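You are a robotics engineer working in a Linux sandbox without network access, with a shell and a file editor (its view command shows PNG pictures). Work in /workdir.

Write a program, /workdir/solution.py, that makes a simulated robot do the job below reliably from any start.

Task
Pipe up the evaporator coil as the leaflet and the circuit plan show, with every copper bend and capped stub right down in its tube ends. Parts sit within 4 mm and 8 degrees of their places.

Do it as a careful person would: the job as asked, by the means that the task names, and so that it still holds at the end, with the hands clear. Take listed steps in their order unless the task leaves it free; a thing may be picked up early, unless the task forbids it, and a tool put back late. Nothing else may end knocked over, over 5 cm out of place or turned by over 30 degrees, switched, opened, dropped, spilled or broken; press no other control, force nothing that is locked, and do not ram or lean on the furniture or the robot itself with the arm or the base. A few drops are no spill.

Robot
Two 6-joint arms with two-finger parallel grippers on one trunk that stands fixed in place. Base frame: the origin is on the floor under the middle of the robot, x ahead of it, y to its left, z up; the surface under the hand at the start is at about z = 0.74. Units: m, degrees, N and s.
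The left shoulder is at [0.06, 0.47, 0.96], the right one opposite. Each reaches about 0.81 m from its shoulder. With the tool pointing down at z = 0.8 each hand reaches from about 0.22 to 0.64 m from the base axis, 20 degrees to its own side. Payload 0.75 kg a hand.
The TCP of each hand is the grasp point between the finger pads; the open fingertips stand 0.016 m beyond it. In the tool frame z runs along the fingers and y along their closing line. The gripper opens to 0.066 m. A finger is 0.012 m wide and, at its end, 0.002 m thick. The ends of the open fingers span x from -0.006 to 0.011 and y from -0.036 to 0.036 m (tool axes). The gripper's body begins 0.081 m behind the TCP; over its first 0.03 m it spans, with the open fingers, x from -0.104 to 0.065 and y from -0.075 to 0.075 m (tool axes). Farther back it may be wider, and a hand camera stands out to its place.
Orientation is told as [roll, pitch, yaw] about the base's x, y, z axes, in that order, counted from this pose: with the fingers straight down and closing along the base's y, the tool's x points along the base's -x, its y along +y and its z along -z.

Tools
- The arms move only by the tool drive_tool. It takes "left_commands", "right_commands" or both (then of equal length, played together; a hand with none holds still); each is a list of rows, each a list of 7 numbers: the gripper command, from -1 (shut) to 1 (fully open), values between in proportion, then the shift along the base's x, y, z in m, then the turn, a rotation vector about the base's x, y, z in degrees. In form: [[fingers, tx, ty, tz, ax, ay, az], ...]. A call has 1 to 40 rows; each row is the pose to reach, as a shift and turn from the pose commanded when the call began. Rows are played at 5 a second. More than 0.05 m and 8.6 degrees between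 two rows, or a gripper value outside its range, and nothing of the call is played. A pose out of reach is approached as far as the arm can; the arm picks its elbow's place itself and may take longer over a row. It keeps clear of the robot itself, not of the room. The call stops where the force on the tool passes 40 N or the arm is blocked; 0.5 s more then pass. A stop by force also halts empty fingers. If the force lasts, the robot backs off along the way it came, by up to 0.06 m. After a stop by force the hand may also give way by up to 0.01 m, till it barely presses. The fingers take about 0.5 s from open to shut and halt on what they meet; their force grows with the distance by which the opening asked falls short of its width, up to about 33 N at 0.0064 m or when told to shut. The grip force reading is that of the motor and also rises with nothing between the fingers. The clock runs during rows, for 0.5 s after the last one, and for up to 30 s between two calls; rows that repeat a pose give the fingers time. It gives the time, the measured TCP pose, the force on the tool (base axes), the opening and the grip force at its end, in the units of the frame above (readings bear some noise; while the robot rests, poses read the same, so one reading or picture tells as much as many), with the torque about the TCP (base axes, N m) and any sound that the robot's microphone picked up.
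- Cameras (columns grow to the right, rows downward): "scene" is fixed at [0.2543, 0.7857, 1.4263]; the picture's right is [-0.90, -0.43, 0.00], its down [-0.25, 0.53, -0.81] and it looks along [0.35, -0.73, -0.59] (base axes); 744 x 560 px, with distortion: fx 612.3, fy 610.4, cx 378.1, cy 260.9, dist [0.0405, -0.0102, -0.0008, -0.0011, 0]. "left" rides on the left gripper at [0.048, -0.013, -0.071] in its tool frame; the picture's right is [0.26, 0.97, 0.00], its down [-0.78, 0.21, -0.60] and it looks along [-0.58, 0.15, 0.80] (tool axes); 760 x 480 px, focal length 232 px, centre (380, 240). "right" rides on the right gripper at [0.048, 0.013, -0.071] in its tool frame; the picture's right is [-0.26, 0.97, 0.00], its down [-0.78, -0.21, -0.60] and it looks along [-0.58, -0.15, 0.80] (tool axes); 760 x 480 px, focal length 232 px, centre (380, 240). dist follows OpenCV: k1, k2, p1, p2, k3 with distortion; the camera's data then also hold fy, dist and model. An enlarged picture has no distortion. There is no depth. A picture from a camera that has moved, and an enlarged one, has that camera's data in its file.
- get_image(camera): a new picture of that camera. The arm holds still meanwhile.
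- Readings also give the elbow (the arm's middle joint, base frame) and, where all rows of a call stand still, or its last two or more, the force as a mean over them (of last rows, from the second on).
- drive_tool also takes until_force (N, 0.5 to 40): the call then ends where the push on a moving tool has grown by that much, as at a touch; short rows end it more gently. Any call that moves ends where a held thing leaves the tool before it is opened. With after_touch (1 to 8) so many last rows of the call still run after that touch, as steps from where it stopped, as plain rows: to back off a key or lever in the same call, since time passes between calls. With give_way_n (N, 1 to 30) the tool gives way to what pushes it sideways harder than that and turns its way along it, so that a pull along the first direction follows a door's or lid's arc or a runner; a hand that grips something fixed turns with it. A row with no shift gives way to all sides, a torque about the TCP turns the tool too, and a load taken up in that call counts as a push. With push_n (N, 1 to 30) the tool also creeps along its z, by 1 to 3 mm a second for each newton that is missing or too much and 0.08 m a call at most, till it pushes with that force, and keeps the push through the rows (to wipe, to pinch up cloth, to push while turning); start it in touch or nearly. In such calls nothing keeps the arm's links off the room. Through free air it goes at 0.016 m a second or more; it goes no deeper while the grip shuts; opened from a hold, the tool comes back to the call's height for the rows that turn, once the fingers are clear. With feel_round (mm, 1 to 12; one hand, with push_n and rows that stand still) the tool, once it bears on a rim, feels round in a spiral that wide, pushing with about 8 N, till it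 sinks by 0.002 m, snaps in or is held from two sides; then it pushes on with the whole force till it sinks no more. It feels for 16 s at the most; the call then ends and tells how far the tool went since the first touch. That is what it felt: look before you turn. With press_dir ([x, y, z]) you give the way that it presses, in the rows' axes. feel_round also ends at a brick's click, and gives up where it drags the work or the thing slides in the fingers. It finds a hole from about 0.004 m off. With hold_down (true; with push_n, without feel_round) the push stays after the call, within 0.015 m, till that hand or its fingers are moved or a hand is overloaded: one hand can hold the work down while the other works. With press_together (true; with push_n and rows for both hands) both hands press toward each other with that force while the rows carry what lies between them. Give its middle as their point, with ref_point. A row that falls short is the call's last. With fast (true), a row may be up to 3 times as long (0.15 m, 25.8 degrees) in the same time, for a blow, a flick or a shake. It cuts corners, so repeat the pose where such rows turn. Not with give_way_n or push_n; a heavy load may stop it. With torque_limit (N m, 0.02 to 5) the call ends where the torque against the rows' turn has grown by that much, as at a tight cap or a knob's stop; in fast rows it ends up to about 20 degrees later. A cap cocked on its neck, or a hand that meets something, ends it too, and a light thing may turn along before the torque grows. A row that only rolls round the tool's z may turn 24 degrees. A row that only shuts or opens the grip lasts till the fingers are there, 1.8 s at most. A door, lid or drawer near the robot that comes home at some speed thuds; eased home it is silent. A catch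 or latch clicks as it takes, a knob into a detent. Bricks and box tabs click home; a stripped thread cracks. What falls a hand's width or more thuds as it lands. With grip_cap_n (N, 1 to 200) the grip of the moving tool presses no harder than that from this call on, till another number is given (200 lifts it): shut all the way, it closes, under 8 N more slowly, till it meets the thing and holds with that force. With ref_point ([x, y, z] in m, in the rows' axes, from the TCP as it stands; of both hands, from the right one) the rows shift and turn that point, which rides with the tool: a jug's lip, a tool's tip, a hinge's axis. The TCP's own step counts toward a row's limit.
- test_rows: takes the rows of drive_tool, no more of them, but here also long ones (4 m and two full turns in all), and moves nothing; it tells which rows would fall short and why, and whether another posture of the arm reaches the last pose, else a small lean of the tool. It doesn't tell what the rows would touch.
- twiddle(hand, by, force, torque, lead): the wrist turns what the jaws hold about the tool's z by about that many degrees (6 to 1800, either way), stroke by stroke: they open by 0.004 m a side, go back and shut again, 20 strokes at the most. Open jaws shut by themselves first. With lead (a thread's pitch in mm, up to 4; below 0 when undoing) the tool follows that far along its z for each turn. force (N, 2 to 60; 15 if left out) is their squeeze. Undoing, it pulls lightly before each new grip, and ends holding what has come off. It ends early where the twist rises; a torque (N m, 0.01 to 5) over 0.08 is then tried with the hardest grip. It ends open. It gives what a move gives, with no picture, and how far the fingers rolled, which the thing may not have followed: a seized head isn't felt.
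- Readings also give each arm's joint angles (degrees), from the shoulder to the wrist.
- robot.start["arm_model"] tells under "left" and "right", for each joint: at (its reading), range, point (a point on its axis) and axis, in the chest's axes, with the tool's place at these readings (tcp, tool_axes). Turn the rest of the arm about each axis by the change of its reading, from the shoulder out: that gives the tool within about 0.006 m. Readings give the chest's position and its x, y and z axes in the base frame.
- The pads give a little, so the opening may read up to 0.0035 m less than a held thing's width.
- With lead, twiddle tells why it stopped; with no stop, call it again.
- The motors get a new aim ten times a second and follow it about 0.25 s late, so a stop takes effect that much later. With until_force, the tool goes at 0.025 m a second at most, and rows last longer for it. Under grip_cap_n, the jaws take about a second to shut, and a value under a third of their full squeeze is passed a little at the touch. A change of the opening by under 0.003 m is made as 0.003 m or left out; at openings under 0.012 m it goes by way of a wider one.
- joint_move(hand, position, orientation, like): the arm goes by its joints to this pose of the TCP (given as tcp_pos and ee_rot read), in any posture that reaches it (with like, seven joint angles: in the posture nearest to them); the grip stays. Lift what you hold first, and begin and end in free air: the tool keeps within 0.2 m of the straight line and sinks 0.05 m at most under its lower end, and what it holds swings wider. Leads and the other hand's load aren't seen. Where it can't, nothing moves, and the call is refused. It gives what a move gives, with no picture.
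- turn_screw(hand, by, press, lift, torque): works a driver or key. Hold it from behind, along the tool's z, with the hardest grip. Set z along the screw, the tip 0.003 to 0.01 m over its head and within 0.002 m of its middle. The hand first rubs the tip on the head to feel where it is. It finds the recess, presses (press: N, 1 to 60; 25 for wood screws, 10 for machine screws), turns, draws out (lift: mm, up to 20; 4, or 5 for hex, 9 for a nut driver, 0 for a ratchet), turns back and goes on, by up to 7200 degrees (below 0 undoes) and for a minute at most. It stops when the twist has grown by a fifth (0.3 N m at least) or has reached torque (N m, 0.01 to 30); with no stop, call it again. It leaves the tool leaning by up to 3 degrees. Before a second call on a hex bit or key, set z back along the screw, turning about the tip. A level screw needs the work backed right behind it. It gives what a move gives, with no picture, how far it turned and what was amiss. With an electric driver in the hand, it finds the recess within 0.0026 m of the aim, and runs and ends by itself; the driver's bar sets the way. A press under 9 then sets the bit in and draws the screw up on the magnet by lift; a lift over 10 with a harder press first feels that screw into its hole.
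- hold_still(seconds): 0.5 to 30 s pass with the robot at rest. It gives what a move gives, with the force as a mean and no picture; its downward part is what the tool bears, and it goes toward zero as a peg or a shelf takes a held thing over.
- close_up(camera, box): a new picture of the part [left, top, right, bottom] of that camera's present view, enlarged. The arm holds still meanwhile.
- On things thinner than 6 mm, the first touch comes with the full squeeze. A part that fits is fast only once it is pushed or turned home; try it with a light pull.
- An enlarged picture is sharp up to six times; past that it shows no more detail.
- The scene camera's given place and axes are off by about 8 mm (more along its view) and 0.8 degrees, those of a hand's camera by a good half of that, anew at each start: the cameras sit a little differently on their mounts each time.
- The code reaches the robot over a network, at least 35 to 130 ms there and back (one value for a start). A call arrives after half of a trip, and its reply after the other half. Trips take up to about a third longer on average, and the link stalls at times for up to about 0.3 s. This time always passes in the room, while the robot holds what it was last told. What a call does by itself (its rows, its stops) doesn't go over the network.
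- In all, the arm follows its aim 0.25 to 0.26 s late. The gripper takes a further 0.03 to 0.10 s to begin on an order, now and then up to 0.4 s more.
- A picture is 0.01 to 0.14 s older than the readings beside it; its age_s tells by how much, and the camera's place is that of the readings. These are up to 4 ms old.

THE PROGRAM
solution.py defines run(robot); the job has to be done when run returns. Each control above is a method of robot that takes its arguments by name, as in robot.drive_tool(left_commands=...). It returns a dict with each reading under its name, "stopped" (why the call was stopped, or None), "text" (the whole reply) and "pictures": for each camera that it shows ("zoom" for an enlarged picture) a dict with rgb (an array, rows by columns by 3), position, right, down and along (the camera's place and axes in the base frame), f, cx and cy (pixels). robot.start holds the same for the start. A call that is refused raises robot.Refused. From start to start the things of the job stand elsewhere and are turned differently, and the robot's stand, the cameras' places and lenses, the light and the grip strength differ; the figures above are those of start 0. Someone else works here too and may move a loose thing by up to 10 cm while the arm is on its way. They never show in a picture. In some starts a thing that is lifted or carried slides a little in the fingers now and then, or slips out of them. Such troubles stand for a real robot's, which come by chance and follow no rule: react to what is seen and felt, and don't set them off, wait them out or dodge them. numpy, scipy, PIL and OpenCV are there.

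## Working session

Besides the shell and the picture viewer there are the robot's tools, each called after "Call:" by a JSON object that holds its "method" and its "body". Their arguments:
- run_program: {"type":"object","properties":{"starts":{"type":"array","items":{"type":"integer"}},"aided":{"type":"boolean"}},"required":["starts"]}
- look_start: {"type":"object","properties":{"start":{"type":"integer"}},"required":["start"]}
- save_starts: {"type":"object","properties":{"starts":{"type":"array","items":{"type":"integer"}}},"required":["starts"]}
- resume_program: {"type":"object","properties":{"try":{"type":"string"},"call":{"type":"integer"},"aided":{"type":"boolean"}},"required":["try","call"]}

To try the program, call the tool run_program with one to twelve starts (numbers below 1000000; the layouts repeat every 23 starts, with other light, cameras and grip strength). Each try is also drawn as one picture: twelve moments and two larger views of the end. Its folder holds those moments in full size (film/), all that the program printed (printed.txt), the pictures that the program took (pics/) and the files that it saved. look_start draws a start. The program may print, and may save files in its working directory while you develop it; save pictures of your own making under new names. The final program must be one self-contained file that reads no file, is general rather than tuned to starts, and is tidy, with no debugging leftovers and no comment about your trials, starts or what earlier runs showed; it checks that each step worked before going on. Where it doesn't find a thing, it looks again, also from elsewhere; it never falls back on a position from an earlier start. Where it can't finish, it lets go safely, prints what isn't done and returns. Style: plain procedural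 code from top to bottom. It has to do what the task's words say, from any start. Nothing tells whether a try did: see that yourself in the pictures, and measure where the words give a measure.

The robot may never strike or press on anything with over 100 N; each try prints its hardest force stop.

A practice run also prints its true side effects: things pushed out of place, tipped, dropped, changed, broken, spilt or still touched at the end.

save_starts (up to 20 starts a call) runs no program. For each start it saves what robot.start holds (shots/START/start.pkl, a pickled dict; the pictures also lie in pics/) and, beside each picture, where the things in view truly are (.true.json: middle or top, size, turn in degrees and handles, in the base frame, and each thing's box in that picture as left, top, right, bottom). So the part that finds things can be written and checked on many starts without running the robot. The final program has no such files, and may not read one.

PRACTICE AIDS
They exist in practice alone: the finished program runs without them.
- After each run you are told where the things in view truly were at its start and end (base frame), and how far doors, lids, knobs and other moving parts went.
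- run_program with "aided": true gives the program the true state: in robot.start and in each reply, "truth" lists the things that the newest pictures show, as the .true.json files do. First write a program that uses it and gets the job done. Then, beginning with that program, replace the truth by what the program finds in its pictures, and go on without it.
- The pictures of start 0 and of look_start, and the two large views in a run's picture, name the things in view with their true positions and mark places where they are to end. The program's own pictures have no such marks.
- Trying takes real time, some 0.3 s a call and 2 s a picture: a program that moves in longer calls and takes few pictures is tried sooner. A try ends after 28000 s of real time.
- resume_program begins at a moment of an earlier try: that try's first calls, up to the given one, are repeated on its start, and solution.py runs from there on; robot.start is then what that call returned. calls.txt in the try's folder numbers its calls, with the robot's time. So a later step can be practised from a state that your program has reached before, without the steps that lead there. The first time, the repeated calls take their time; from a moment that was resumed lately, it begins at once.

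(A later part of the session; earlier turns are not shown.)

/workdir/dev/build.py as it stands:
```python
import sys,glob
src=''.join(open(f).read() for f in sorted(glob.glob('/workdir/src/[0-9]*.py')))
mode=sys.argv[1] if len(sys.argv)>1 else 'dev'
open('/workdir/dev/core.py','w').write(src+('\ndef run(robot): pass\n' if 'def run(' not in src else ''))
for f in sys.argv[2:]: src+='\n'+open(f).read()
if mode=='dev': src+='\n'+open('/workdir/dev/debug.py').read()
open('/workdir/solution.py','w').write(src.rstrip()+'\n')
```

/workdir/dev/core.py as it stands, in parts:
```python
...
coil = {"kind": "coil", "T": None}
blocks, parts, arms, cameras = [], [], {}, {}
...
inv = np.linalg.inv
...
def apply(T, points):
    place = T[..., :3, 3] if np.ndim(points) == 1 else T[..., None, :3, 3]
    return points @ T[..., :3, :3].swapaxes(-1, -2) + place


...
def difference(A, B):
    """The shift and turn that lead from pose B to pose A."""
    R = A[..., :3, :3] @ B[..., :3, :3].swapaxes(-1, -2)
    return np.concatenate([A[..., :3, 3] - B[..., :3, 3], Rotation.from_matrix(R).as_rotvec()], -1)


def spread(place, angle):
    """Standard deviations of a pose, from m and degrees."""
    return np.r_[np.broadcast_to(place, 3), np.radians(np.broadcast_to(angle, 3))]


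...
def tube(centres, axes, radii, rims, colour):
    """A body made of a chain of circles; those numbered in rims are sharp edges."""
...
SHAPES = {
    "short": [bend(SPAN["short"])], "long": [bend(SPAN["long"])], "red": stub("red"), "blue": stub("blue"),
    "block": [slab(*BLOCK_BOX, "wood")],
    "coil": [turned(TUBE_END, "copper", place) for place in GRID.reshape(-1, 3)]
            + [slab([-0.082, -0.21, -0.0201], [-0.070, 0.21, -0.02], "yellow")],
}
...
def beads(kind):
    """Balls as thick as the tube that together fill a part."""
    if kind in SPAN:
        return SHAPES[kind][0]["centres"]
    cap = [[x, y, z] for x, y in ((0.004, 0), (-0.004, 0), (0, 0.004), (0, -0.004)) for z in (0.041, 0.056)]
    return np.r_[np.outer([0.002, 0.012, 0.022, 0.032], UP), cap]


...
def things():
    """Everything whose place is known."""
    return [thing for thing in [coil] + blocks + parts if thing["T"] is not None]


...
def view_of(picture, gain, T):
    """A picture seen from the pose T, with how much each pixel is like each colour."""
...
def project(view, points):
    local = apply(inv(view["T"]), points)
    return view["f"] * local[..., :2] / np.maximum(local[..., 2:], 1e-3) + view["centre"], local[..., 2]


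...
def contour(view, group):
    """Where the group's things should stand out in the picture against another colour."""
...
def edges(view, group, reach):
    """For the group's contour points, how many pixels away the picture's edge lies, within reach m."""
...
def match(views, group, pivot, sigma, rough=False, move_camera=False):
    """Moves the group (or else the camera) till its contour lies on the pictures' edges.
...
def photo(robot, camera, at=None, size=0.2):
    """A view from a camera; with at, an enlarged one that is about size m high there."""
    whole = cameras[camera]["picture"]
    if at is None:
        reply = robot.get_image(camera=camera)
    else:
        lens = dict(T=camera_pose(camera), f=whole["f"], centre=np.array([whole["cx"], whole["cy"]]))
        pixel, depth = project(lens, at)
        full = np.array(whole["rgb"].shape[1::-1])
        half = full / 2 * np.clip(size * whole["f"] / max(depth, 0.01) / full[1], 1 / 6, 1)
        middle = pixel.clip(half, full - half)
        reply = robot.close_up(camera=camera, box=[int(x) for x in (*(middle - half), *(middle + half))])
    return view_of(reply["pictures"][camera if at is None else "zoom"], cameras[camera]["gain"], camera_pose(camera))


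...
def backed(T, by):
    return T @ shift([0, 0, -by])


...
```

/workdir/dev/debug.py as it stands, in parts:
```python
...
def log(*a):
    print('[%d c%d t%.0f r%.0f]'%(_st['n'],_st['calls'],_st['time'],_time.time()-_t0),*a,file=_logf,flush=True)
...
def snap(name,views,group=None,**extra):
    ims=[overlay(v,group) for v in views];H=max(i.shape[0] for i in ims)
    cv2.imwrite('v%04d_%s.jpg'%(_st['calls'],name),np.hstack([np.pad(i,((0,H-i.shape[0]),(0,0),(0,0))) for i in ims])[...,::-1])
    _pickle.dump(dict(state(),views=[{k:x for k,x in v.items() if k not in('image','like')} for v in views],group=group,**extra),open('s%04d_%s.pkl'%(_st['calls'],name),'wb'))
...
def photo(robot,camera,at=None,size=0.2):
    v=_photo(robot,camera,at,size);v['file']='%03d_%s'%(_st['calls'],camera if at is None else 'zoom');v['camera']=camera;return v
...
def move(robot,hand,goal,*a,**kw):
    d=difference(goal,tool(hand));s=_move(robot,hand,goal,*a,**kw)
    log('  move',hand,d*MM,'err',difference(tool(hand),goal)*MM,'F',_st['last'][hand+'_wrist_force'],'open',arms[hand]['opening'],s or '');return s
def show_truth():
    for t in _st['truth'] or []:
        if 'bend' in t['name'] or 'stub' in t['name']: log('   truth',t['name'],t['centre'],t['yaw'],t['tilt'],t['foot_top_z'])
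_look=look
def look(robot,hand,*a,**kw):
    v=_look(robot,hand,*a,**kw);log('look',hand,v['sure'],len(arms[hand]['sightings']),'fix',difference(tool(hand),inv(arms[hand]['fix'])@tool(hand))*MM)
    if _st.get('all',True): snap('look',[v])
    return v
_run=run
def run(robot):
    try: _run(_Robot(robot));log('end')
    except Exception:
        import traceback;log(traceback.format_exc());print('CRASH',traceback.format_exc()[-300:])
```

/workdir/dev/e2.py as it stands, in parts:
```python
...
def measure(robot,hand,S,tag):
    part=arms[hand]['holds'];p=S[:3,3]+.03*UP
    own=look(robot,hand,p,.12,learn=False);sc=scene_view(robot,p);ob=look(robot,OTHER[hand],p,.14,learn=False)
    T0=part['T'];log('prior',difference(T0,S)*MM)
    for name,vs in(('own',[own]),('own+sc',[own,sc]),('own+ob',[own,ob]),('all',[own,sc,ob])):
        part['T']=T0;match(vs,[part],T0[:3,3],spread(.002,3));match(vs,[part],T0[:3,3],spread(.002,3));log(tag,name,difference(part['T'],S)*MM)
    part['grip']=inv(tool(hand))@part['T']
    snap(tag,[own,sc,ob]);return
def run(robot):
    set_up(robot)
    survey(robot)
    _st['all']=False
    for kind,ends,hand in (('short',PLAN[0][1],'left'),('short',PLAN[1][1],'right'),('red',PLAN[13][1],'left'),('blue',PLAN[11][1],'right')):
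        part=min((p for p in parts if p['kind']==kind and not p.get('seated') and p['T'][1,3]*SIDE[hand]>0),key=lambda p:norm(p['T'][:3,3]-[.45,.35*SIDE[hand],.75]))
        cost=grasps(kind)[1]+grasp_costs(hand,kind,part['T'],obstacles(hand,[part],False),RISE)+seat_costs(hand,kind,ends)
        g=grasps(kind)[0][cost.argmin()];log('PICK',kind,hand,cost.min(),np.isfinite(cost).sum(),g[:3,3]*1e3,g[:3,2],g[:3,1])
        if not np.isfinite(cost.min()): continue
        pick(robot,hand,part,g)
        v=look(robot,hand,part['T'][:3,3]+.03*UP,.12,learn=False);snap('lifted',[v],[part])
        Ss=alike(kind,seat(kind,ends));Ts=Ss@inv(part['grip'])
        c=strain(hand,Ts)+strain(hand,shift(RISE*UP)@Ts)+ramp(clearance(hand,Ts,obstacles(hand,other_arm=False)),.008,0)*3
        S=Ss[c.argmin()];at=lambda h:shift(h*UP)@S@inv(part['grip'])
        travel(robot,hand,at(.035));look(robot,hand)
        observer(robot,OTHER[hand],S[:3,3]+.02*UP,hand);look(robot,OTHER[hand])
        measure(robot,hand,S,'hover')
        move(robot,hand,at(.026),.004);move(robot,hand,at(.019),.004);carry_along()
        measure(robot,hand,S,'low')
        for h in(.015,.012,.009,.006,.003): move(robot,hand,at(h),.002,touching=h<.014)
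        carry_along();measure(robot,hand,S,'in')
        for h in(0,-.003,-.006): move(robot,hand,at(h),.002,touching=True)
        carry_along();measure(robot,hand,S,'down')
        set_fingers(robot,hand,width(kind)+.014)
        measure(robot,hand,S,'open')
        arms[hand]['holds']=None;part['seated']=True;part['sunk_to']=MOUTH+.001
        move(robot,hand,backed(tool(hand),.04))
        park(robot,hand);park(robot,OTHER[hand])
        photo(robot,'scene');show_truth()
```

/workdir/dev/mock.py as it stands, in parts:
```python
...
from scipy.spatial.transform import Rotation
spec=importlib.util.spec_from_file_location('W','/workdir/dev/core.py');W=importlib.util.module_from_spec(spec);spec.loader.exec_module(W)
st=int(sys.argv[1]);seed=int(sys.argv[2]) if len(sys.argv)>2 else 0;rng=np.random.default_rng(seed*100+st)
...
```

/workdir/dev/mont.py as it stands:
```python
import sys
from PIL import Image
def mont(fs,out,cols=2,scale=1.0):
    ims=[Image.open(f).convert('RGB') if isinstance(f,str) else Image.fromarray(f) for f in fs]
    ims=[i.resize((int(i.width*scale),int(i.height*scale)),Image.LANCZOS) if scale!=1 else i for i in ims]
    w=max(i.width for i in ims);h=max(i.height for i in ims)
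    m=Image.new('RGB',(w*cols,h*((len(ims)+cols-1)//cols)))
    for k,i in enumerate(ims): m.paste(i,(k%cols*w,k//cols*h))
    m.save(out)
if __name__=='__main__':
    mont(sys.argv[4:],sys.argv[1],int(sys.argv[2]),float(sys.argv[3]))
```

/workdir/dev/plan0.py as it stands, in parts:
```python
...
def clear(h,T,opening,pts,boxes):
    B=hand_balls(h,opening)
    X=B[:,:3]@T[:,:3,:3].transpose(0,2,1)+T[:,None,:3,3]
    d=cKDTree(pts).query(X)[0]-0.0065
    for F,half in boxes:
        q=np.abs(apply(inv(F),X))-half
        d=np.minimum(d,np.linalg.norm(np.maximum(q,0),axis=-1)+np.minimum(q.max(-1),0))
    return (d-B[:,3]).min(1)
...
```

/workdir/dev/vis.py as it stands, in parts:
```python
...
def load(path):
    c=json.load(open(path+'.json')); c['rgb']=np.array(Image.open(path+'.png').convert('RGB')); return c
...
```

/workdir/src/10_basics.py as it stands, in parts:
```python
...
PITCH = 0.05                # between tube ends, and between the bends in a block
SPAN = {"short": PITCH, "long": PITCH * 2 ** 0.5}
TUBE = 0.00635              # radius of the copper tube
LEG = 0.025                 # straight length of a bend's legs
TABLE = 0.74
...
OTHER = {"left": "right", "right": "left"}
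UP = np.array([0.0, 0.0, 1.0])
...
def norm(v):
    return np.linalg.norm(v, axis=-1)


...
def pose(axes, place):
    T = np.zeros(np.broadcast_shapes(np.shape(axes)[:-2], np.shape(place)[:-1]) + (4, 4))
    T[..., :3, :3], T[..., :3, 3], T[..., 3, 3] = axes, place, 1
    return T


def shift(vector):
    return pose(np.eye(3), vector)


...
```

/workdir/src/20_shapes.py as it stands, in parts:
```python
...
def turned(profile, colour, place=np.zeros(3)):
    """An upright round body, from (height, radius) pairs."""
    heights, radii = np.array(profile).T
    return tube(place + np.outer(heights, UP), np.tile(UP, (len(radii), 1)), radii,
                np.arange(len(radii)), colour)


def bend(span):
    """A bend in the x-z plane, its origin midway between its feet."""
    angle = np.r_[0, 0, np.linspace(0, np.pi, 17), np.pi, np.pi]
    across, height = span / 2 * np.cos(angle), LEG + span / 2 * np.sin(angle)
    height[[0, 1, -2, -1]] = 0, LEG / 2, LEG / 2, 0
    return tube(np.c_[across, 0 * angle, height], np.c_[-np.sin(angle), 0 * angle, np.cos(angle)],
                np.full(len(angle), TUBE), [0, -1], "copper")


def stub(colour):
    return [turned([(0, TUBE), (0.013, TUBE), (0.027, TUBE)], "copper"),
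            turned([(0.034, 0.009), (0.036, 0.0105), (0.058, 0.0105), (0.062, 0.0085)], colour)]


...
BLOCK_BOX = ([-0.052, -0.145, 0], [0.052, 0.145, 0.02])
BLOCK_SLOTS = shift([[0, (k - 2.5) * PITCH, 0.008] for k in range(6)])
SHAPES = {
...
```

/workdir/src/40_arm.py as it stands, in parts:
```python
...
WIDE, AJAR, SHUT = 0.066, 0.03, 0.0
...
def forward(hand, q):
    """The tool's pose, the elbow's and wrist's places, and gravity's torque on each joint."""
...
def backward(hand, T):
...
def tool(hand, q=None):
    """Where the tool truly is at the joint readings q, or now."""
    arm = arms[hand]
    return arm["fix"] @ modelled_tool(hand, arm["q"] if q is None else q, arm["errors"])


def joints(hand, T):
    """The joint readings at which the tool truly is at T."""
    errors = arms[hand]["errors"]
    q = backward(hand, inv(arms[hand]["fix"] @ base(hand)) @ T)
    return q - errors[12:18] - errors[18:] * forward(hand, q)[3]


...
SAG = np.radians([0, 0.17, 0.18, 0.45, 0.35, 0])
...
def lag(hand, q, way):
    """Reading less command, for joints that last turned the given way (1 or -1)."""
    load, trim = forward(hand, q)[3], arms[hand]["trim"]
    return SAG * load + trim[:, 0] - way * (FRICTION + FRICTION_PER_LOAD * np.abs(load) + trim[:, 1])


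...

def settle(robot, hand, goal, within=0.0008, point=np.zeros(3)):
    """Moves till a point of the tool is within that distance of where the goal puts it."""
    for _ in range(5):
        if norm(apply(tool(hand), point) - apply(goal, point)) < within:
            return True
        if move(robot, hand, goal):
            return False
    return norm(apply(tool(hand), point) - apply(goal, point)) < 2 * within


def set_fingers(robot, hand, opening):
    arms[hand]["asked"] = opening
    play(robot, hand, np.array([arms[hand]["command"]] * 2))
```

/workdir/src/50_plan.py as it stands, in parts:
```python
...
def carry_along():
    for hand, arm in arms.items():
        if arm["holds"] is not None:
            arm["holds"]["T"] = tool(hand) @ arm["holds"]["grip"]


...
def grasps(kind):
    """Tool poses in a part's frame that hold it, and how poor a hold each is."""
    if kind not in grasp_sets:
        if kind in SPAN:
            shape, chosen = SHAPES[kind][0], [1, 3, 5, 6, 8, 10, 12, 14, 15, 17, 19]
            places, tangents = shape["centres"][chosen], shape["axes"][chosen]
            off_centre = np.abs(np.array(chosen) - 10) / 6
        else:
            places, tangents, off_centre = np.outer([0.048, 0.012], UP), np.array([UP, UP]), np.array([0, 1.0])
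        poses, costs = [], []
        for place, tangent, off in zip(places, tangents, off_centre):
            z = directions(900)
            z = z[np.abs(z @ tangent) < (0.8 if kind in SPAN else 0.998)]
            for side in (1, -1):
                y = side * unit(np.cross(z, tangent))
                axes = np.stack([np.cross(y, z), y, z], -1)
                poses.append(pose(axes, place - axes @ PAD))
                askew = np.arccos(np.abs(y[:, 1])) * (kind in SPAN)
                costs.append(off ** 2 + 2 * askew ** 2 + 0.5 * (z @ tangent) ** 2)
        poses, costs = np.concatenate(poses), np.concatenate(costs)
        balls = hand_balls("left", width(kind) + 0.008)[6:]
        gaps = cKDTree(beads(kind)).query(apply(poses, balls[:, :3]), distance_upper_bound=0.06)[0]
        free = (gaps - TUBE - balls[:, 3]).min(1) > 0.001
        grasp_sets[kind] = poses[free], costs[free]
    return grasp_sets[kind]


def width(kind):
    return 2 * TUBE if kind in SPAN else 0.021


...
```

View /tmp/m.jpg

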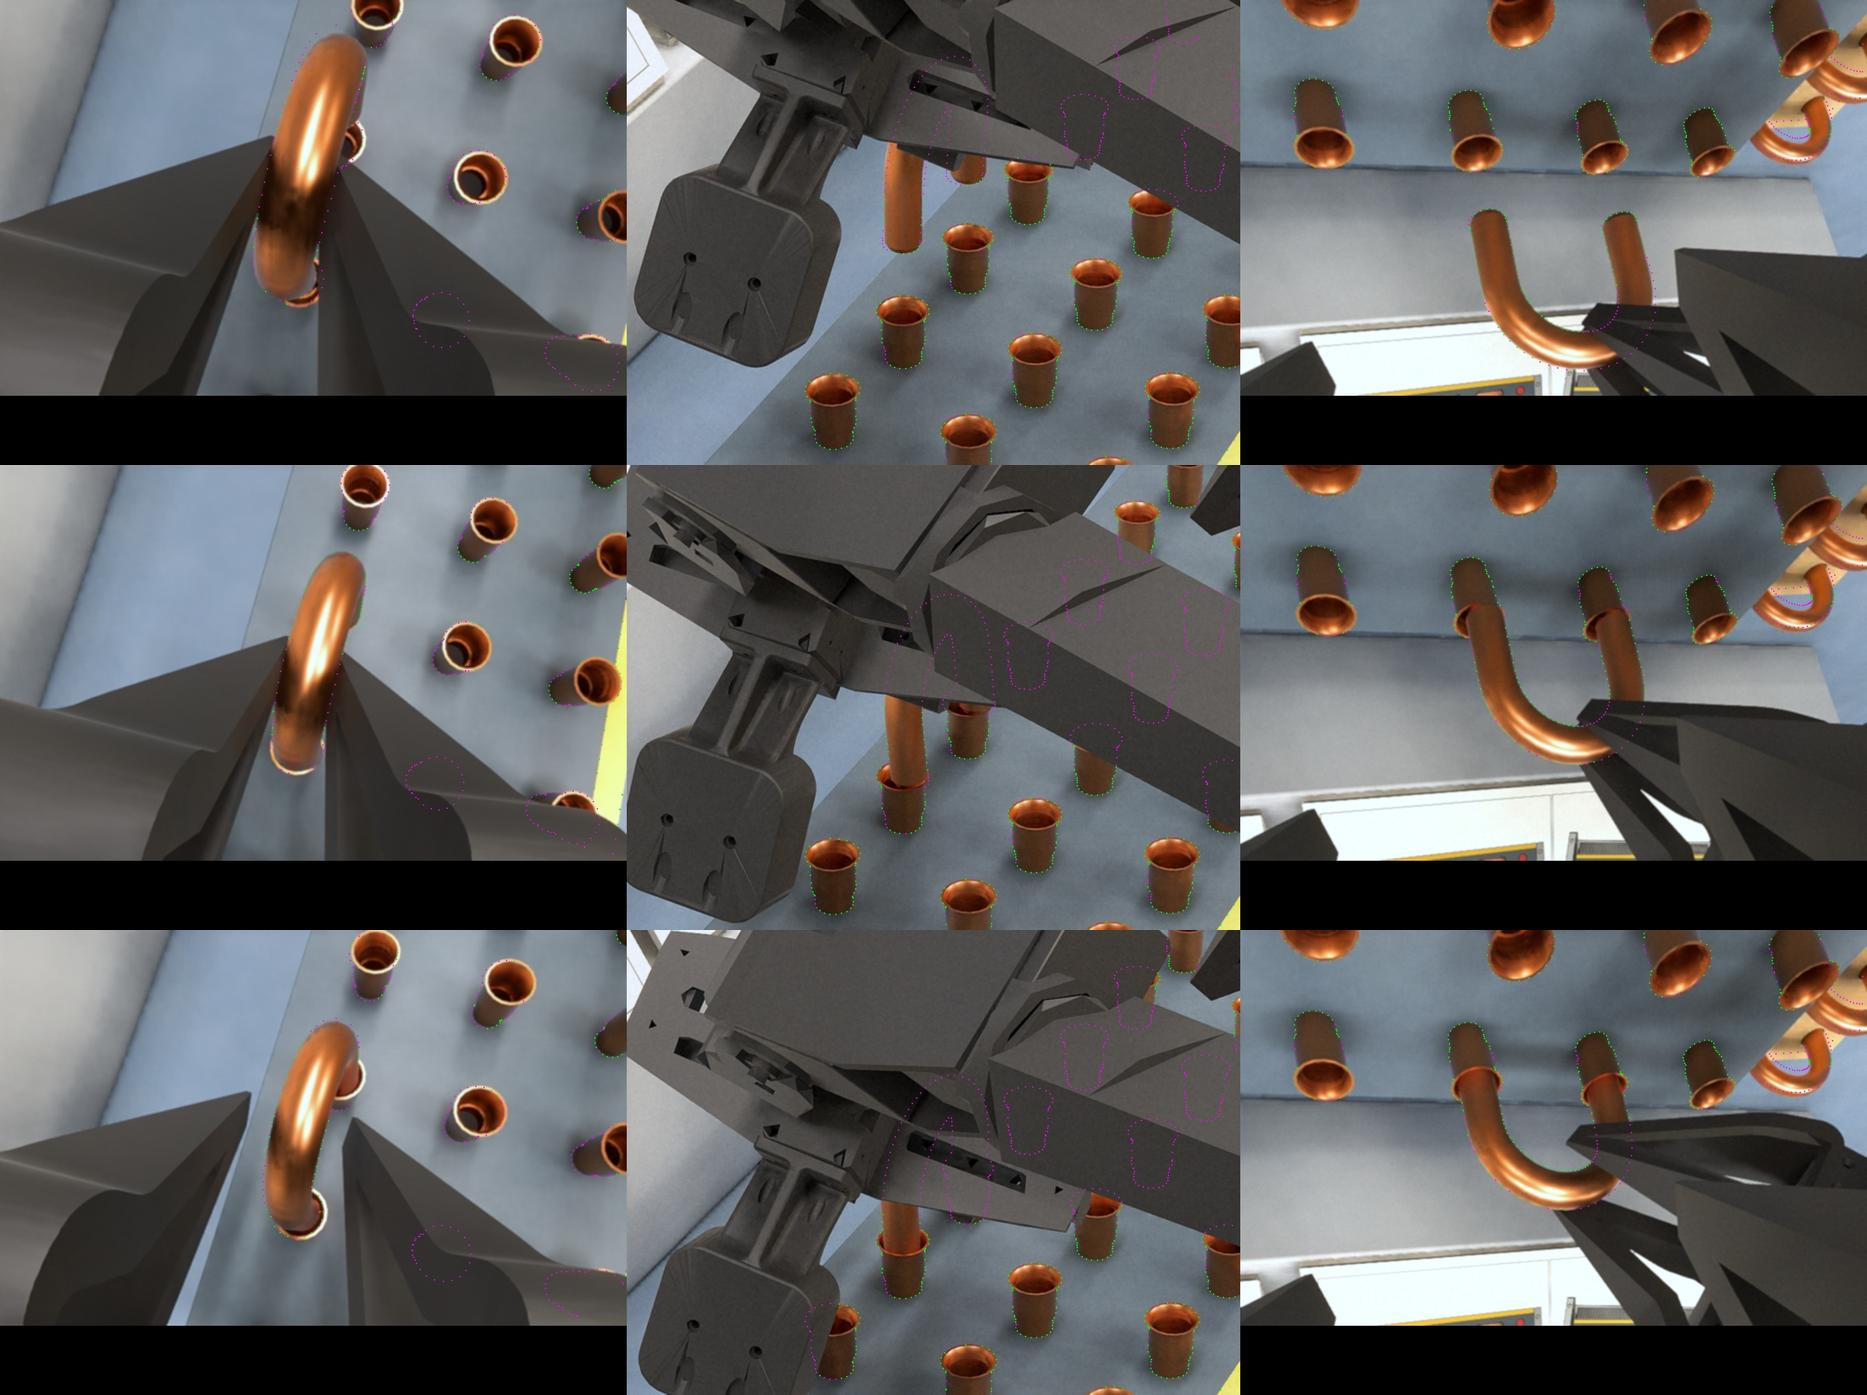

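```bash
cd /workdir && sed -n 81,83p runs/010_start0/calls.txt | cut -c1-600; ls runs/010_start0/pics | sed -n 30,60p | tr '\n' ' '; cat dev/t1.py | head -20; cat dev/plot.py
```

```text
81 184.9 s drive_tool
82 186.3 s drive_tool
83 186.4 s close_up
051_right.png 055_right.json 055_right.png 059_right.json 059_right.png 063_right.json 063_right.png 066_right.json 066_right.png 068_right.json 068_right.png 073_left.json 073_left.png 076_left.json 076_left.png 083_left.json 083_left.png 092_zoom.json 092_zoom.png 096_left.json 096_left.png 100_right.json 100_right.png 101_zoom.json 101_zoom.png 102_zoom.json 102_zoom.png 103_zoom.json 103_zoom.png 106_zoom.json 106_zoom.png import sys,pickle,time; sys.path.insert(0,'dev')
from core import *
import core
from mont import mont
np.set_printoptions(precision=3,suppress=True,linewidth=200)
class R: pass
out=[]
for i in range(12):
    R.start=pickle.load(open(f'shots/{i}/start.pkl','rb'));set_up(R);t=time.time()
    v=view_of(cameras["scene"]["picture"], cameras["scene"]["gain"], cameras["scene"]["T"])
    ok=find_coil(v);r=match([v],[coil],coil['T'][:3,3],spread(.002,.5),move_camera=True)
    print(i,ok,coil['T'][:3,3],r['count'],round(r['share'],2),round(time.time()-t,1),[route(h,tool(h,np.radians([0, -30, 115, 0, 70, 0]))) is not None for h in SIDE],[len(vantages(h,coil['T'][:3,3],.3,.4)) for h in SIDE])
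    im=v['image'].clip(0,255).astype(np.uint8)
    for u in contour(v,[coil])['pixels']: im[int(u[1]+.5),int(u[0]+.5)]=(0,255,0)
    u=project(v,coil['T'][:3,3])[0].astype(int);out.append(im[max(u[1]-140,0):u[1]+140,max(u[0]-180,0):u[0]+180])
print(tool('left',np.radians([0, -30, 115, 0, 70, 0])))
t=time.time();print([len(grasps(k)[0]) for k in ('short','long','red')],time.time()-t)
mont(out,'pics/a.png',4,1.0)
import numpy as np, cv2
COL=[(220,0,0),(0,130,0),(0,0,230),(200,120,0),(150,0,150),(0,150,150)]
def plot(series,title='',size=(400,300),lines=True):
    W,H=size;im=np.full((H,W,3),255,np.uint8)
    xs=np.concatenate([np.asarray(s[0],float) for s in series]);ys=np.concatenate([np.asarray(s[1],float) for s in series])
    x0,x1,y0,y1=xs.min(),xs.max()+1e-9,ys.min(),ys.max()+1e-9
    P=lambda x,y:(int(45+(x-x0)/(x1-x0)*(W-55)),int(H-20-(y-y0)/(y1-y0)*(H-40)))
    for t in np.linspace(0,1,5):
        y=y0+t*(y1-y0);cv2.line(im,P(x0,y),P(x1,y),(220,220,220));cv2.putText(im,f'{y:.2f}',(0,P(x0,y)[1]),0,.38,(0,0,0))
        x=x0+t*(x1-x0);cv2.line(im,P(x,y0),P(x,y1),(220,220,220));cv2.putText(im,f'{x:.1f}',(P(x,y0)[0]-20,H-4),0,.38,(0,0,0))
    for k,(x,y) in enumerate(series):
        pts=[P(a,b) for a,b in zip(x,y)]
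        for i,p in enumerate(pts):
            cv2.circle(im,p,2,COL[k%6],-1)
            if i and lines: cv2.line(im,pts[i-1],p,COL[k%6])
    cv2.putText(im,title,(50,14),0,.45,(0,0,0))
    return im
```

```bash
cd /workdir && python3 - <<'EOF'
import cv2,json,numpy as np
for n in ('101','103'):
    print(json.load(open(f'runs/010_start0/pics/{n}_zoom.json')))
a=cv2.imread('runs/010_start0/pics/101_zoom.png');b=cv2.imread('runs/010_start0/pics/103_zoom.png')
print(a.shape)
cv2.imwrite('/tmp/m.png',np.hstack([cv2.resize(a[20:400,270:500],None,fx=2.5,fy=2.5,interpolation=cv2.INTER_NEAREST),cv2.resize(b[100:480,270:570],None,fx=2.5,fy=2.5,interpolation=cv2.INTER_NEAREST)]))
print(a[100,335:385,::-1].T)
print(b[330,290:330,::-1].T)
EOF
```

```text
{'position': [0.6028, 0.0959, 1.0265], 'right': [-0.9623, -0.2718, -0.0106], 'down': [-0.2695, 0.9578, -0.0999], 'along': [0.0373, -0.0933, -0.995], 'f': 592.7, 'cx': 399.1, 'cy': 283.4, 'age_s': 0.031}
{'position': [0.4466, -0.0121, 0.9883], 'right': [-0.2853, 0.9346, 0.2124], 'down': [0.2308, -0.148, 0.9617], 'along': [0.9302, 0.3233, -0.1734], 'f': 667.2, 'cx': 339.8, 'cy': 517.4, 'age_s': 0.047}
(480, 760, 3)
[[139 138 138 139 139 140 138 140 139 138 139 141 140 140 140 141 140 143
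  151 165 177 185 191 195 196 199 200 199 200 201 201 201 198 194 191 190
  188 184 182 181 182 184 185 183 183 182 184 185 186 188]
 [145 143 144 144 143 144 144 145 144 143 143 145 145 144 145 146 145 143
  143 141 137 131 126 123 118 115 113 111 110 110 109 108 106 102 101 101
   99  96  94  94  95  96  97  95  95  95  96  96  97  99]
 [148 147 146 146 145 146 146 147 146 145 145 146 147 146 147 147 145 143
  139 131 117 103  93  85  75  71  66  62  60  59  57  56  55  52  50  51
   50  47  46  45  46  47  48  46  46  46  47  46  47  49]]
[[146 147 143 140 136 134 134 137 134 133 133 132 132 132 130 129 135 136
  138 137 135 134 136 137 136 136 137 134 130 127 122 121 116 117 118 117
  111 111 110 115]
 [ 95  90  83  80  74  71  72  75  71  70  70  70  68  68  66  64  67  67
   68  68  67  66  68  68  69  69  70  67  65  65  62  62  60  63  65  63
   58  59  60  64]
 [ 70  61  51  46  42  38  38  42  39  38  39  36  37  35  32  29  33  32
   34  33  30  28  31  31  29  31  31  32  30  29  27  30  28  34  34  33
   31  34  33  38]]
```

View /tmp/m.png

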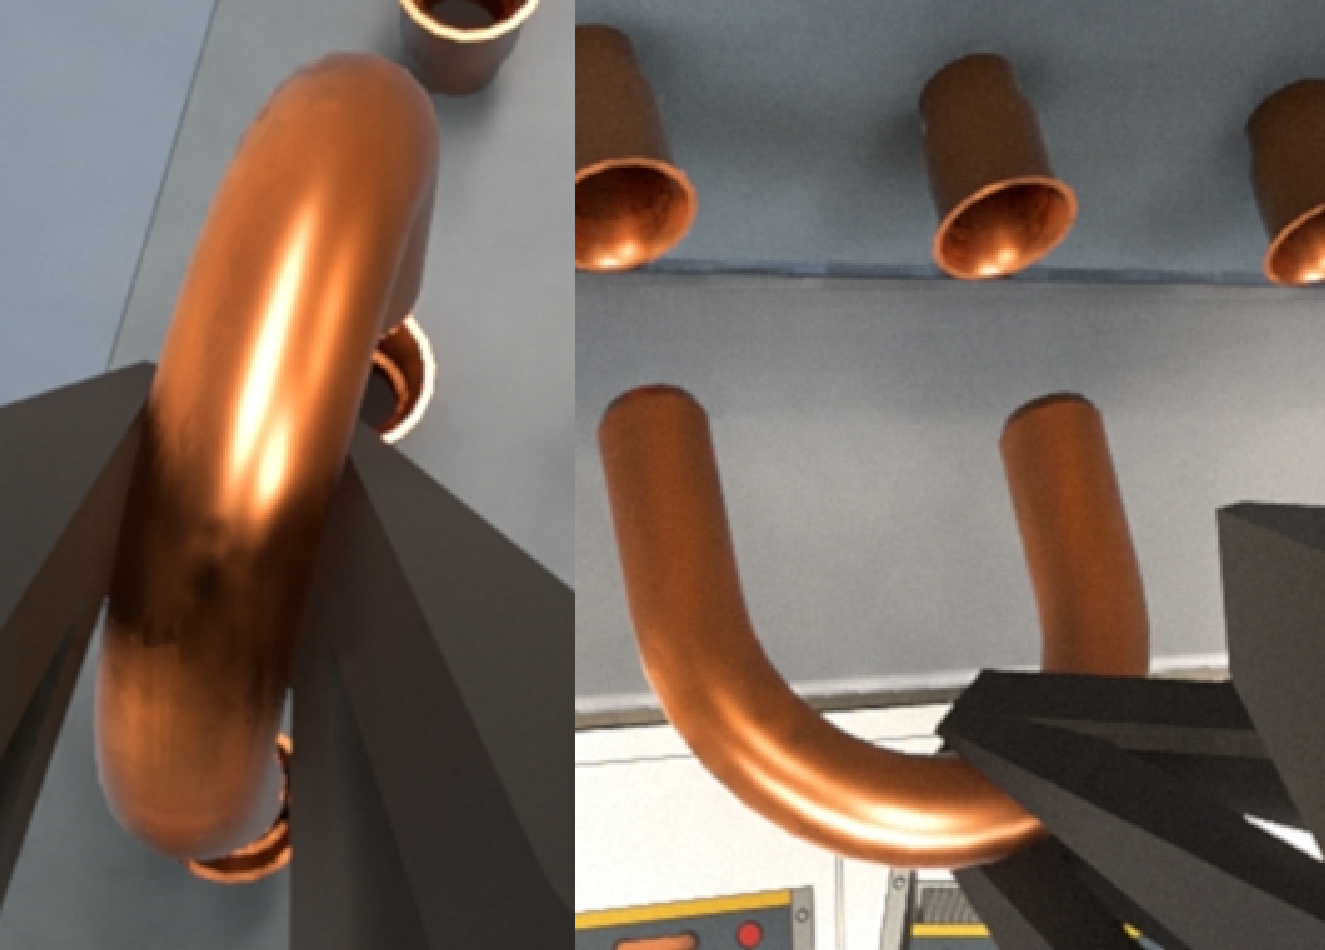

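```bash
cd /workdir && cat > dev/off.py <<'EOF'
"""offline helpers: load(run, name) restores a snapshot's state and views"""
import sys,pickle,glob,json,os
sys.path.insert(0,'/workdir/dev')
import core
from core import *
np.set_printoptions(precision=2,suppress=True,linewidth=200)
MM=np.r_[[1e3]*3,[57.3]*3]
def picture(run,call):
    calls=[int(l.split()[0]) for l in open(f'{run}/calls.txt') if l.split()[-1] in('get_image','close_up')]
    files=[f for f in sorted(glob.glob(f'{run}/pics/*.png'),key=lambda f:int(os.path.basename(f).split('_')[0])) if not os.path.basename(f).startswith('000')]
    f=files[calls.index(call)];p=json.load(open(f[:-4]+'.json'));p['rgb']=cv2.imread(f)[...,::-1];return p
def load(run,name):
    run=glob.glob(f'/workdir/runs/{run}*')[0];s=pickle.load(open(glob.glob(f'{run}/s{name}*.pkl')[0],'rb'))
    coil.update(s['coil']);blocks[:]=s['blocks'];parts[:]=s['parts'];arms.clear();arms.update(s['arms'])
    for c,(g,T) in s['gains'].items(): cameras[c]=dict(gain=g,T=T)
    views=[]
    for v in s['views']:
        p=picture(run,int(v['file'].split('_')[0]));views.append(dict(v,**view_of(p,cameras[v['camera']]['gain'],v['T'])))
    return views,s
def overlay(view,group=None,k=1.5,reach=.001):
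    im=cv2.resize(view['image'].clip(0,255).astype(np.uint8),None,fx=k,fy=k,interpolation=cv2.INTER_CUBIC)
    group=group or things()
    for u in contour(view,group)['pixels']: cv2.circle(im,tuple(np.round((u+.5)*k-.5).astype(int)),1,(255,0,255),-1)
    f,_=edges(view,group,reach)
    for u in f['pixels']+f['normal']*f['offset'][:,None]: cv2.circle(im,tuple(np.round((u+.5)*k-.5).astype(int)),1,(0,255,0),-1)
    return im
def crop(view,group,im,k=1.5,pad=30):
    u=(np.vstack([project(view,apply(t['T'],beads(t['kind'])))[0] for t in group])+.5)*k
    a=np.maximum(u.min(0)-pad*k-20,0).astype(int);b=(u.max(0)+pad*k+20).astype(int);return im[a[1]:b[1],a[0]:b[0]]
def save(ims,cols=3,f='/tmp/m.jpg'):
    H=max(i.shape[0] for i in ims);W=max(i.shape[1] for i in ims)
    ims=[np.pad(i,((0,H-i.shape[0]),(0,W-i.shape[1]),(0,0))) for i in ims];ims+=[0*ims[0]]*(-len(ims)%cols)
    cv2.imwrite(f,np.vstack([np.hstack(ims[i:i+cols]) for i in range(0,len(ims),cols)])[...,::-1])
EOF
cat > /tmp/a.py <<'EOF'
import sys;sys.path.insert(0,'/workdir/dev')
from off import *
ims=[]
for run,name in(('010_start0','0080'),('010_start0','0137')):
    vs,s=load(run,name);h=vs[0]['camera'];p=arms[h]['holds'];T0=p['T']
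    for k in (0,1,2):
        p['T']=T0
        for _ in range(3): r=match([vs[k]],[p],T0[:3,3],spread(.003,4))
        print(k,r['count'],round(r['share'],2),difference(p['T'],T0)*MM,np.sqrt(np.diag(inv(r['information'])))*MM)
        ims.append(crop(vs[k],[p],overlay(vs[k],[p,coil])))
save(ims)
EOF
python3 /tmp/a.py
```

```text
0 34 0.76 [-2.09 -1.36 -3.44 -3.2   3.2  -0.58] [0.12 0.36 0.38 0.91 0.17 0.15]
1 50 0.68 [ 0.2  -2.72 -1.37 -0.71  3.13 -0.75] [1.05 2.07 1.53 0.28 0.35 0.22]
2 95 0.98 [ 2.77  1.67 -1.94  0.65  0.82  1.15] [0.34 0.2  0.22 0.24 0.35 0.28]
0 45 0.9 [ 0.38  1.37 -0.64  1.04 -0.17  0.58] [0.18 0.23 0.32 0.39 0.16 0.27]
1 63 0.93 [ 2.26 -5.95 -2.81 -1.4  -0.21 -0.12] [0.89 2.25 1.31 0.48 0.23 0.16]
2 85 0.92 [ 4.21 -2.04 -2.12 -1.4  -2.13 -2.31] [0.46 0.21 0.24 0.26 0.45 0.41]
```

View /tmp/m.jpg

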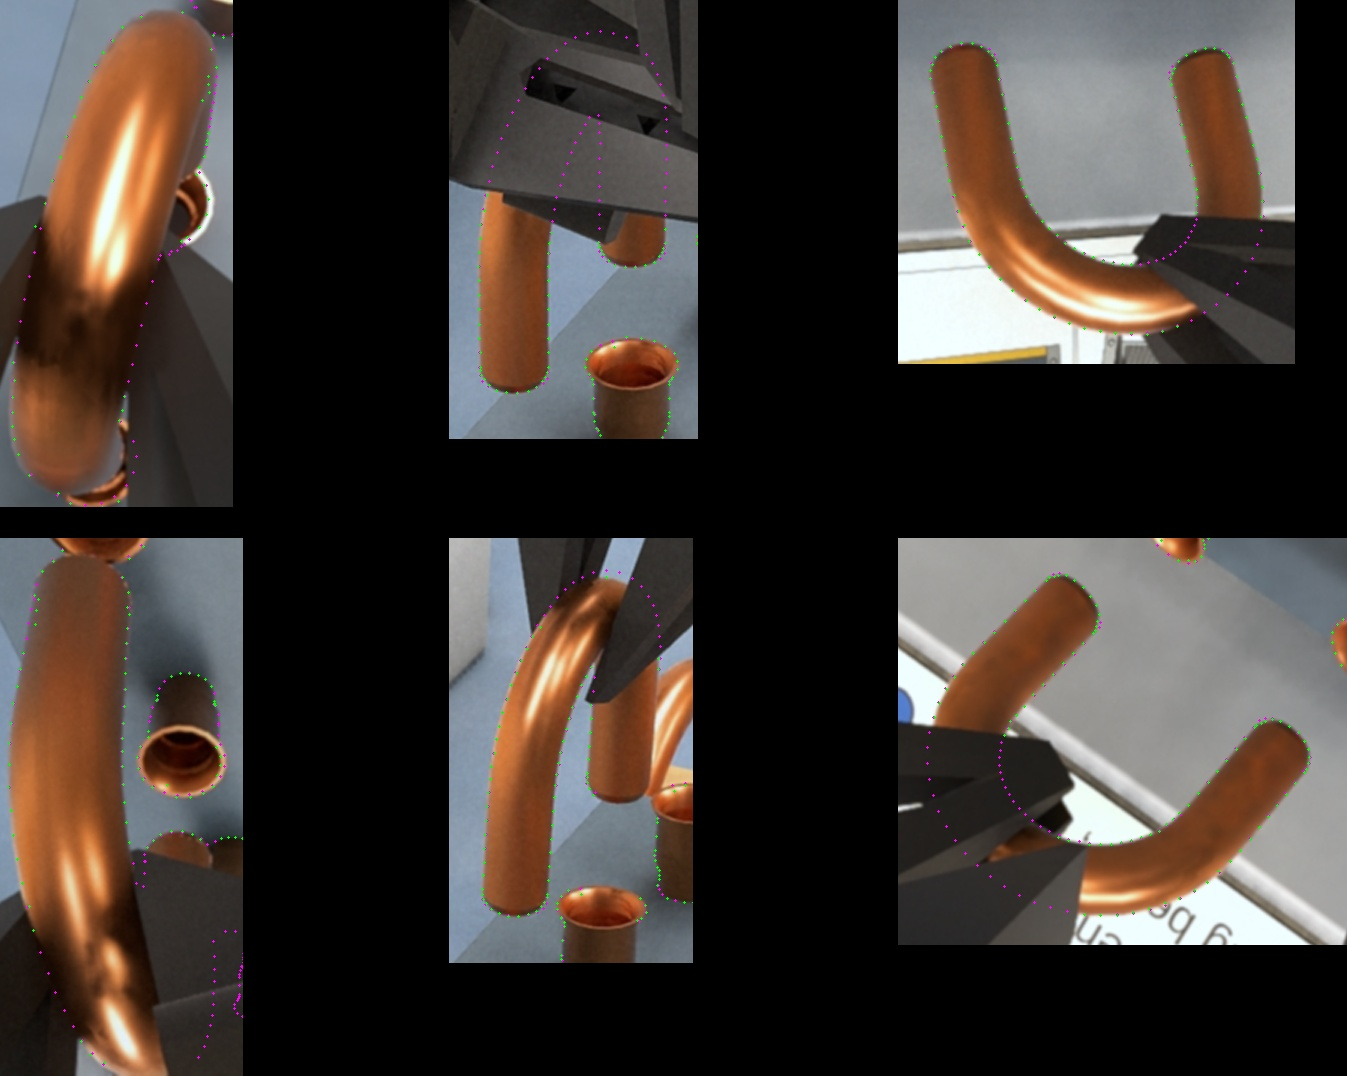

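```bash
cd /workdir && cat > /tmp/a.py <<'EOF'
import sys;sys.path.insert(0,'/workdir/dev')
from off import *
import copy
S=[]
for run in('010_start0','010_start3'):
  for f in sorted(glob.glob(f'runs/{run}/s*_hover.pkl')):
    vs,s=load(run,os.path.basename(f)[1:5]);h=vs[0]['camera'];p=arms[h]['holds']
    if p['kind']=='short': S.append((vs,s,p,p['T']))
def shape(r,c,leg,span):
    angle = np.r_[0, 0,0, np.linspace(0, np.pi, 17), np.pi, np.pi,np.pi]
    across, height = span / 2 * np.cos(angle), leg + span / 2 * np.sin(angle)
    height[[0, 1,2,-3, -2, -1]] = 0,c, leg / 2, leg / 2,c, 0
    R=np.full(len(angle), r);R[[0,-1]]-=c*.6
    return tube(np.c_[across, 0 * angle, height], np.c_[-np.sin(angle), 0 * angle, np.cos(angle)],R, [0,1,-2, -1], "copper")
def cost(x,show=False):
    SHAPES['short']=[shape(*x)];tot=0
    for vs,s,p,T0 in S:
        coil.update(s['coil']);parts[:]=s['parts'];p['T']=T0
        for _ in range(2): match(vs[1:]+vs[:1],[p],T0[:3,3],spread(.003,4))
        o=[]
        for v in vs:
            f,n=edges(v,[p],.001);e=f['offset']*f['depth']/v['f']*1e3;o.append((len(e),np.median(e).round(2),np.median(np.abs(e)).round(2)));tot+=np.mean(np.minimum(np.abs(e),.5))
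        if show: print(o)
    return tot/len(S)/3
x=np.array([.00635,.001,.025,.05]);best=cost(x,1)
for step in(.0004,.0002,.0001):
  for k in (0,2,3,1):
    for sg in(-1,1):
      while 1:
        y=x.copy();y[k]+=sg*step;c=cost(y) if y[1]>1e-4 else 9
        if c<best: best,x=c,y
        else: break
  print(x*1e3,best)
cost(x,1)
EOF
time python3 /tmp/a.py
```

```text
[(40, np.float64(-0.2), np.float64(0.52)), (62, np.float64(0.01), np.float64(0.22)), (108, np.float64(-0.14), np.float64(0.19))]
[(57, np.float64(-0.12), np.float64(0.13)), (73, np.float64(-0.07), np.float64(0.11)), (95, np.float64(-0.15), np.float64(0.23))]
[(43, np.float64(-0.03), np.float64(0.1)), (110, np.float64(-0.08), np.float64(0.3)), (53, np.float64(0.08), np.float64(0.35))]
[(36, np.float64(-0.09), np.float64(0.12)), (55, np.float64(0.02), np.float64(0.2)), (108, np.float64(-0.05), np.float64(0.14))]
[ 6.35  1.8  26.2  50.  ] 0.2153715083185361
[ 6.35  1.8  26.   50.2 ] 0.20933407402334978
[ 6.25  1.8  26.   50.1 ] 0.209198688896001
[(35, np.float64(-0.11), np.float64(0.4)), (61, np.float64(0.01), np.float64(0.1)), (107, np.float64(-0.07), np.float64(0.15))]
[(52, np.float64(-0.04), np.float64(0.07)), (74, np.float64(0.07), np.float64(0.1)), (96, np.float64(-0.06), np.float64(0.1))]
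[(41, np.float64(0.06), np.float64(0.12)), (108, np.float64(-0.04), np.float64(0.26)), (51, np.float64(0.24), np.float64(0.44))]
[(44, np.float64(-0.01), np.float64(0.07)), (56, np.float64(0.07), np.float64(0.22)), (109, np.float64(0.02), np.float64(0.16))]
real	0m16.704s
user	0m16.249s
sys	0m0.302s
```

```bash
cd /workdir && python3 - <<'EOF'
import re
def sub(f,a,b):
    s=open(f).read();assert s.count(a)==1,(f,a,s.count(a));open(f,'w').write(s.replace(a,b))
sub('src/10_basics.py','LEG = 0.025 ','LEG = 0.026 ')
sub('src/20_shapes.py','''    angle = np.r_[0, 0, np.linspace(0, np.pi, 17), np.pi, np.pi]
    across, height = span / 2 * np.cos(angle), LEG + span / 2 * np.sin(angle)
    height[[0, 1, -2, -1]] = 0, LEG / 2, LEG / 2, 0
    return tube(np.c_[across, 0 * angle, height], np.c_[-np.sin(angle), 0 * angle, np.cos(angle)],
                np.full(len(angle), TUBE), [0, -1], "copper")
''','''    angle = np.r_[0, 0, 0, np.linspace(0, np.pi, 17), np.pi, np.pi, np.pi]
    across, height = span / 2 * np.cos(angle), LEG + span / 2 * np.sin(angle)
    height[:3] = height[:-4:-1] = 0, 0.0016, LEG / 2
    return tube(np.c_[across, 0 * angle, height], np.c_[-np.sin(angle), 0 * angle, np.cos(angle)],
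                TUBE - 0.001 * (height == 0), [0, 1, -2, -1], "copper")
''')
sub('src/20_shapes.py','turned([(0, TUBE), (0.013, TUBE), (0.027, TUBE)], "copper")','turned([(0, TUBE - 0.001), (0.0016, TUBE), (0.013, TUBE), (0.027, TUBE)], "copper")')
sub('src/50_plan.py','[1, 3, 5, 6, 8, 10, 12, 14, 15, 17, 19]','[2, 4, 6, 7, 9, 11, 13, 15, 16, 18, 20]')
sub('src/50_plan.py','np.array(chosen) - 10','np.array(chosen) - 11')
sub('src/20_shapes.py','(k - 2.5) * PITCH, 0.008]','(k - 2.5) * PITCH, 0.0075]')
sub('src/40_arm.py','''def settle(''','''def press(robot, hand, goal, force):
    """Aims the joints so far beyond the goal that the tool bears straight down with that force."""
    q = joints(hand, goal)
    lever = (forward(hand, q + 1e-4 * np.eye(6))[0][:, 2, 3] - forward(hand, q)[0][2, 3]) / 1e-4
    start = backward(hand, arms[hand]["command"])
    way = np.sign(joints(hand, shift(-0.001 * UP) @ goal) - q)
    end = q - lag(hand, q, way) - SAG * lever * force
    return play(robot, hand, forward(hand, np.linspace(start, end, 7)[1:])[0])


def settle(''')
sub('dev/debug.py','_run=run\n','''_follow=follow;_play=play;_moves=[]
def play(robot,hand,commands,**kw):
    a=arms[hand];d=dict(hand=hand,q0=a['q'],c0=backward(hand,a['command']),c=backward(hand,commands),trim=a['trim'],way=a['way'],held=a['holds'] is not None,kind=_st.pop('mode','play'))
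    s=_play(robot,hand,commands,**kw);_moves.append(dict(d,q1=a['q'],F=_st['last'][hand+'_wrist_force'],stop=s,call=_st['calls']));return s
def follow(robot,hand,path,touching=False,**kw):
    _st['mode']='touch' if touching else 'free';s=_follow(robot,hand,path,touching,**kw);_moves[-1]['goal']=path[-1];return s
_press=press
def press(robot,hand,goal,force):
    s=_press(robot,hand,goal,force);log('  press',hand,force,'err',difference(tool(hand),goal)*MM,'F',_st['last'][hand+'_wrist_force'],'open',arms[hand]['opening'],s or '');return s
_run=run
''')
sub('dev/debug.py',"traceback.format_exc()[-300:])","traceback.format_exc()[-300:])\n    _pickle.dump(_moves,open('moves.pkl','wb'))")
sub('dev/debug.py',"if 'bend' in t['name'] or 'stub' in t['name']:","if ('bend' in t['name'] or 'stub' in t['name']) and t['centre'][2]>.8 and (near is None or norm(np.array(t['centre'][:2])-near[:2])<.035):")
sub('dev/debug.py',"def show_truth():","def show_truth(near=None):")
s=open('dev/e2.py').read()
s=s.replace('''    for name,vs in(('own',[own]),('own+sc',[own,sc]),('own+ob',[own,ob]),('all',[own,sc,ob])):
        part['T']=T0;match(vs,[part],T0[:3,3],spread(.002,3));match(vs,[part],T0[:3,3],spread(.002,3));log(tag,name,difference(part['T'],S)*MM)
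''','''    vs=[own,sc,ob];match(vs,[part],T0[:3,3],spread(.002,3));match(vs,[part],T0[:3,3],spread(.002,3));log(tag,'all',difference(part['T'],S)*MM);show_truth(S[:3,3])
''')
a=s.index("        for h in(.015,.012");b=s.index("        arms[hand]['holds']=None")
s=s[:a]+'''        for h in(.015,.011): move(robot,hand,at(h),.002,touching=h<.014)
        for F in(0,5,10,15,20,24,28):
            if press(robot,hand,at(0),F): break
        carry_along();measure(robot,hand,S,'down')
        press(robot,hand,tool(hand),0)
        set_fingers(robot,hand,width(kind)+.014)
        measure(robot,hand,S,'open')
'''+s[b:]
s=s.replace('''        move(robot,hand,backed(tool(hand),.04))
''','''        move(robot,hand,backed(tool(hand),.04))
        set_fingers(robot,hand,SHUT)
        top=part['T'][:3,3]+UP*(.0573 if kind in SPAN else .062);R=tool(hand)[:3,:3];tips=np.array([[x,y,.016] for x in(0,.009) for y in(-.002,.002)])@R.T
        w=np.exp(-tips[:,2]/.001);tip=w@tips/w.sum();G=pose(R,top-tip)
        move(robot,hand,shift(.012*UP)@G);move(robot,hand,shift(.004*UP)@G,.003);settle(robot,hand,shift(.004*UP)@G,.001)
        for F in(5,15,24,30):
            if press(robot,hand,G,F): break
        snap('tip',[look(robot,OTHER[hand],top,.14,learn=False)]);show_truth(S[:3,3])
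        move(robot,hand,shift(.03*UP)@G)
''')
s=s.replace("photo(robot,'scene');show_truth()","photo(robot,'scene');show_truth(S[:3,3])")
open('dev/e2.py','w').write(s)
EOF
python3 dev/build.py dev dev/e2.py && python3 dev/mock.py 0 | tail -8
```

```text
COLLISION right -0.0059 [ 0.5  -0.16  0.87] t 445
COLLISION right -0.006 [ 0.5  -0.16  0.87] t 445
COLLISION right -0.0061 [ 0.5  -0.16  0.87] t 445
released blue [[-10.9, -7.9, -46.7]]
COLLISION right -0.0013 [ 0.5  -0.16  0.9 ] t 452
COLLISION right -0.001 [ 0.49 -0.17  0.86] t 458
COLLISION right -0.001 [ 0.49 -0.17  0.86] t 459
MOCK 0 0 seated 0 sim 479 pics 97 real 33
```

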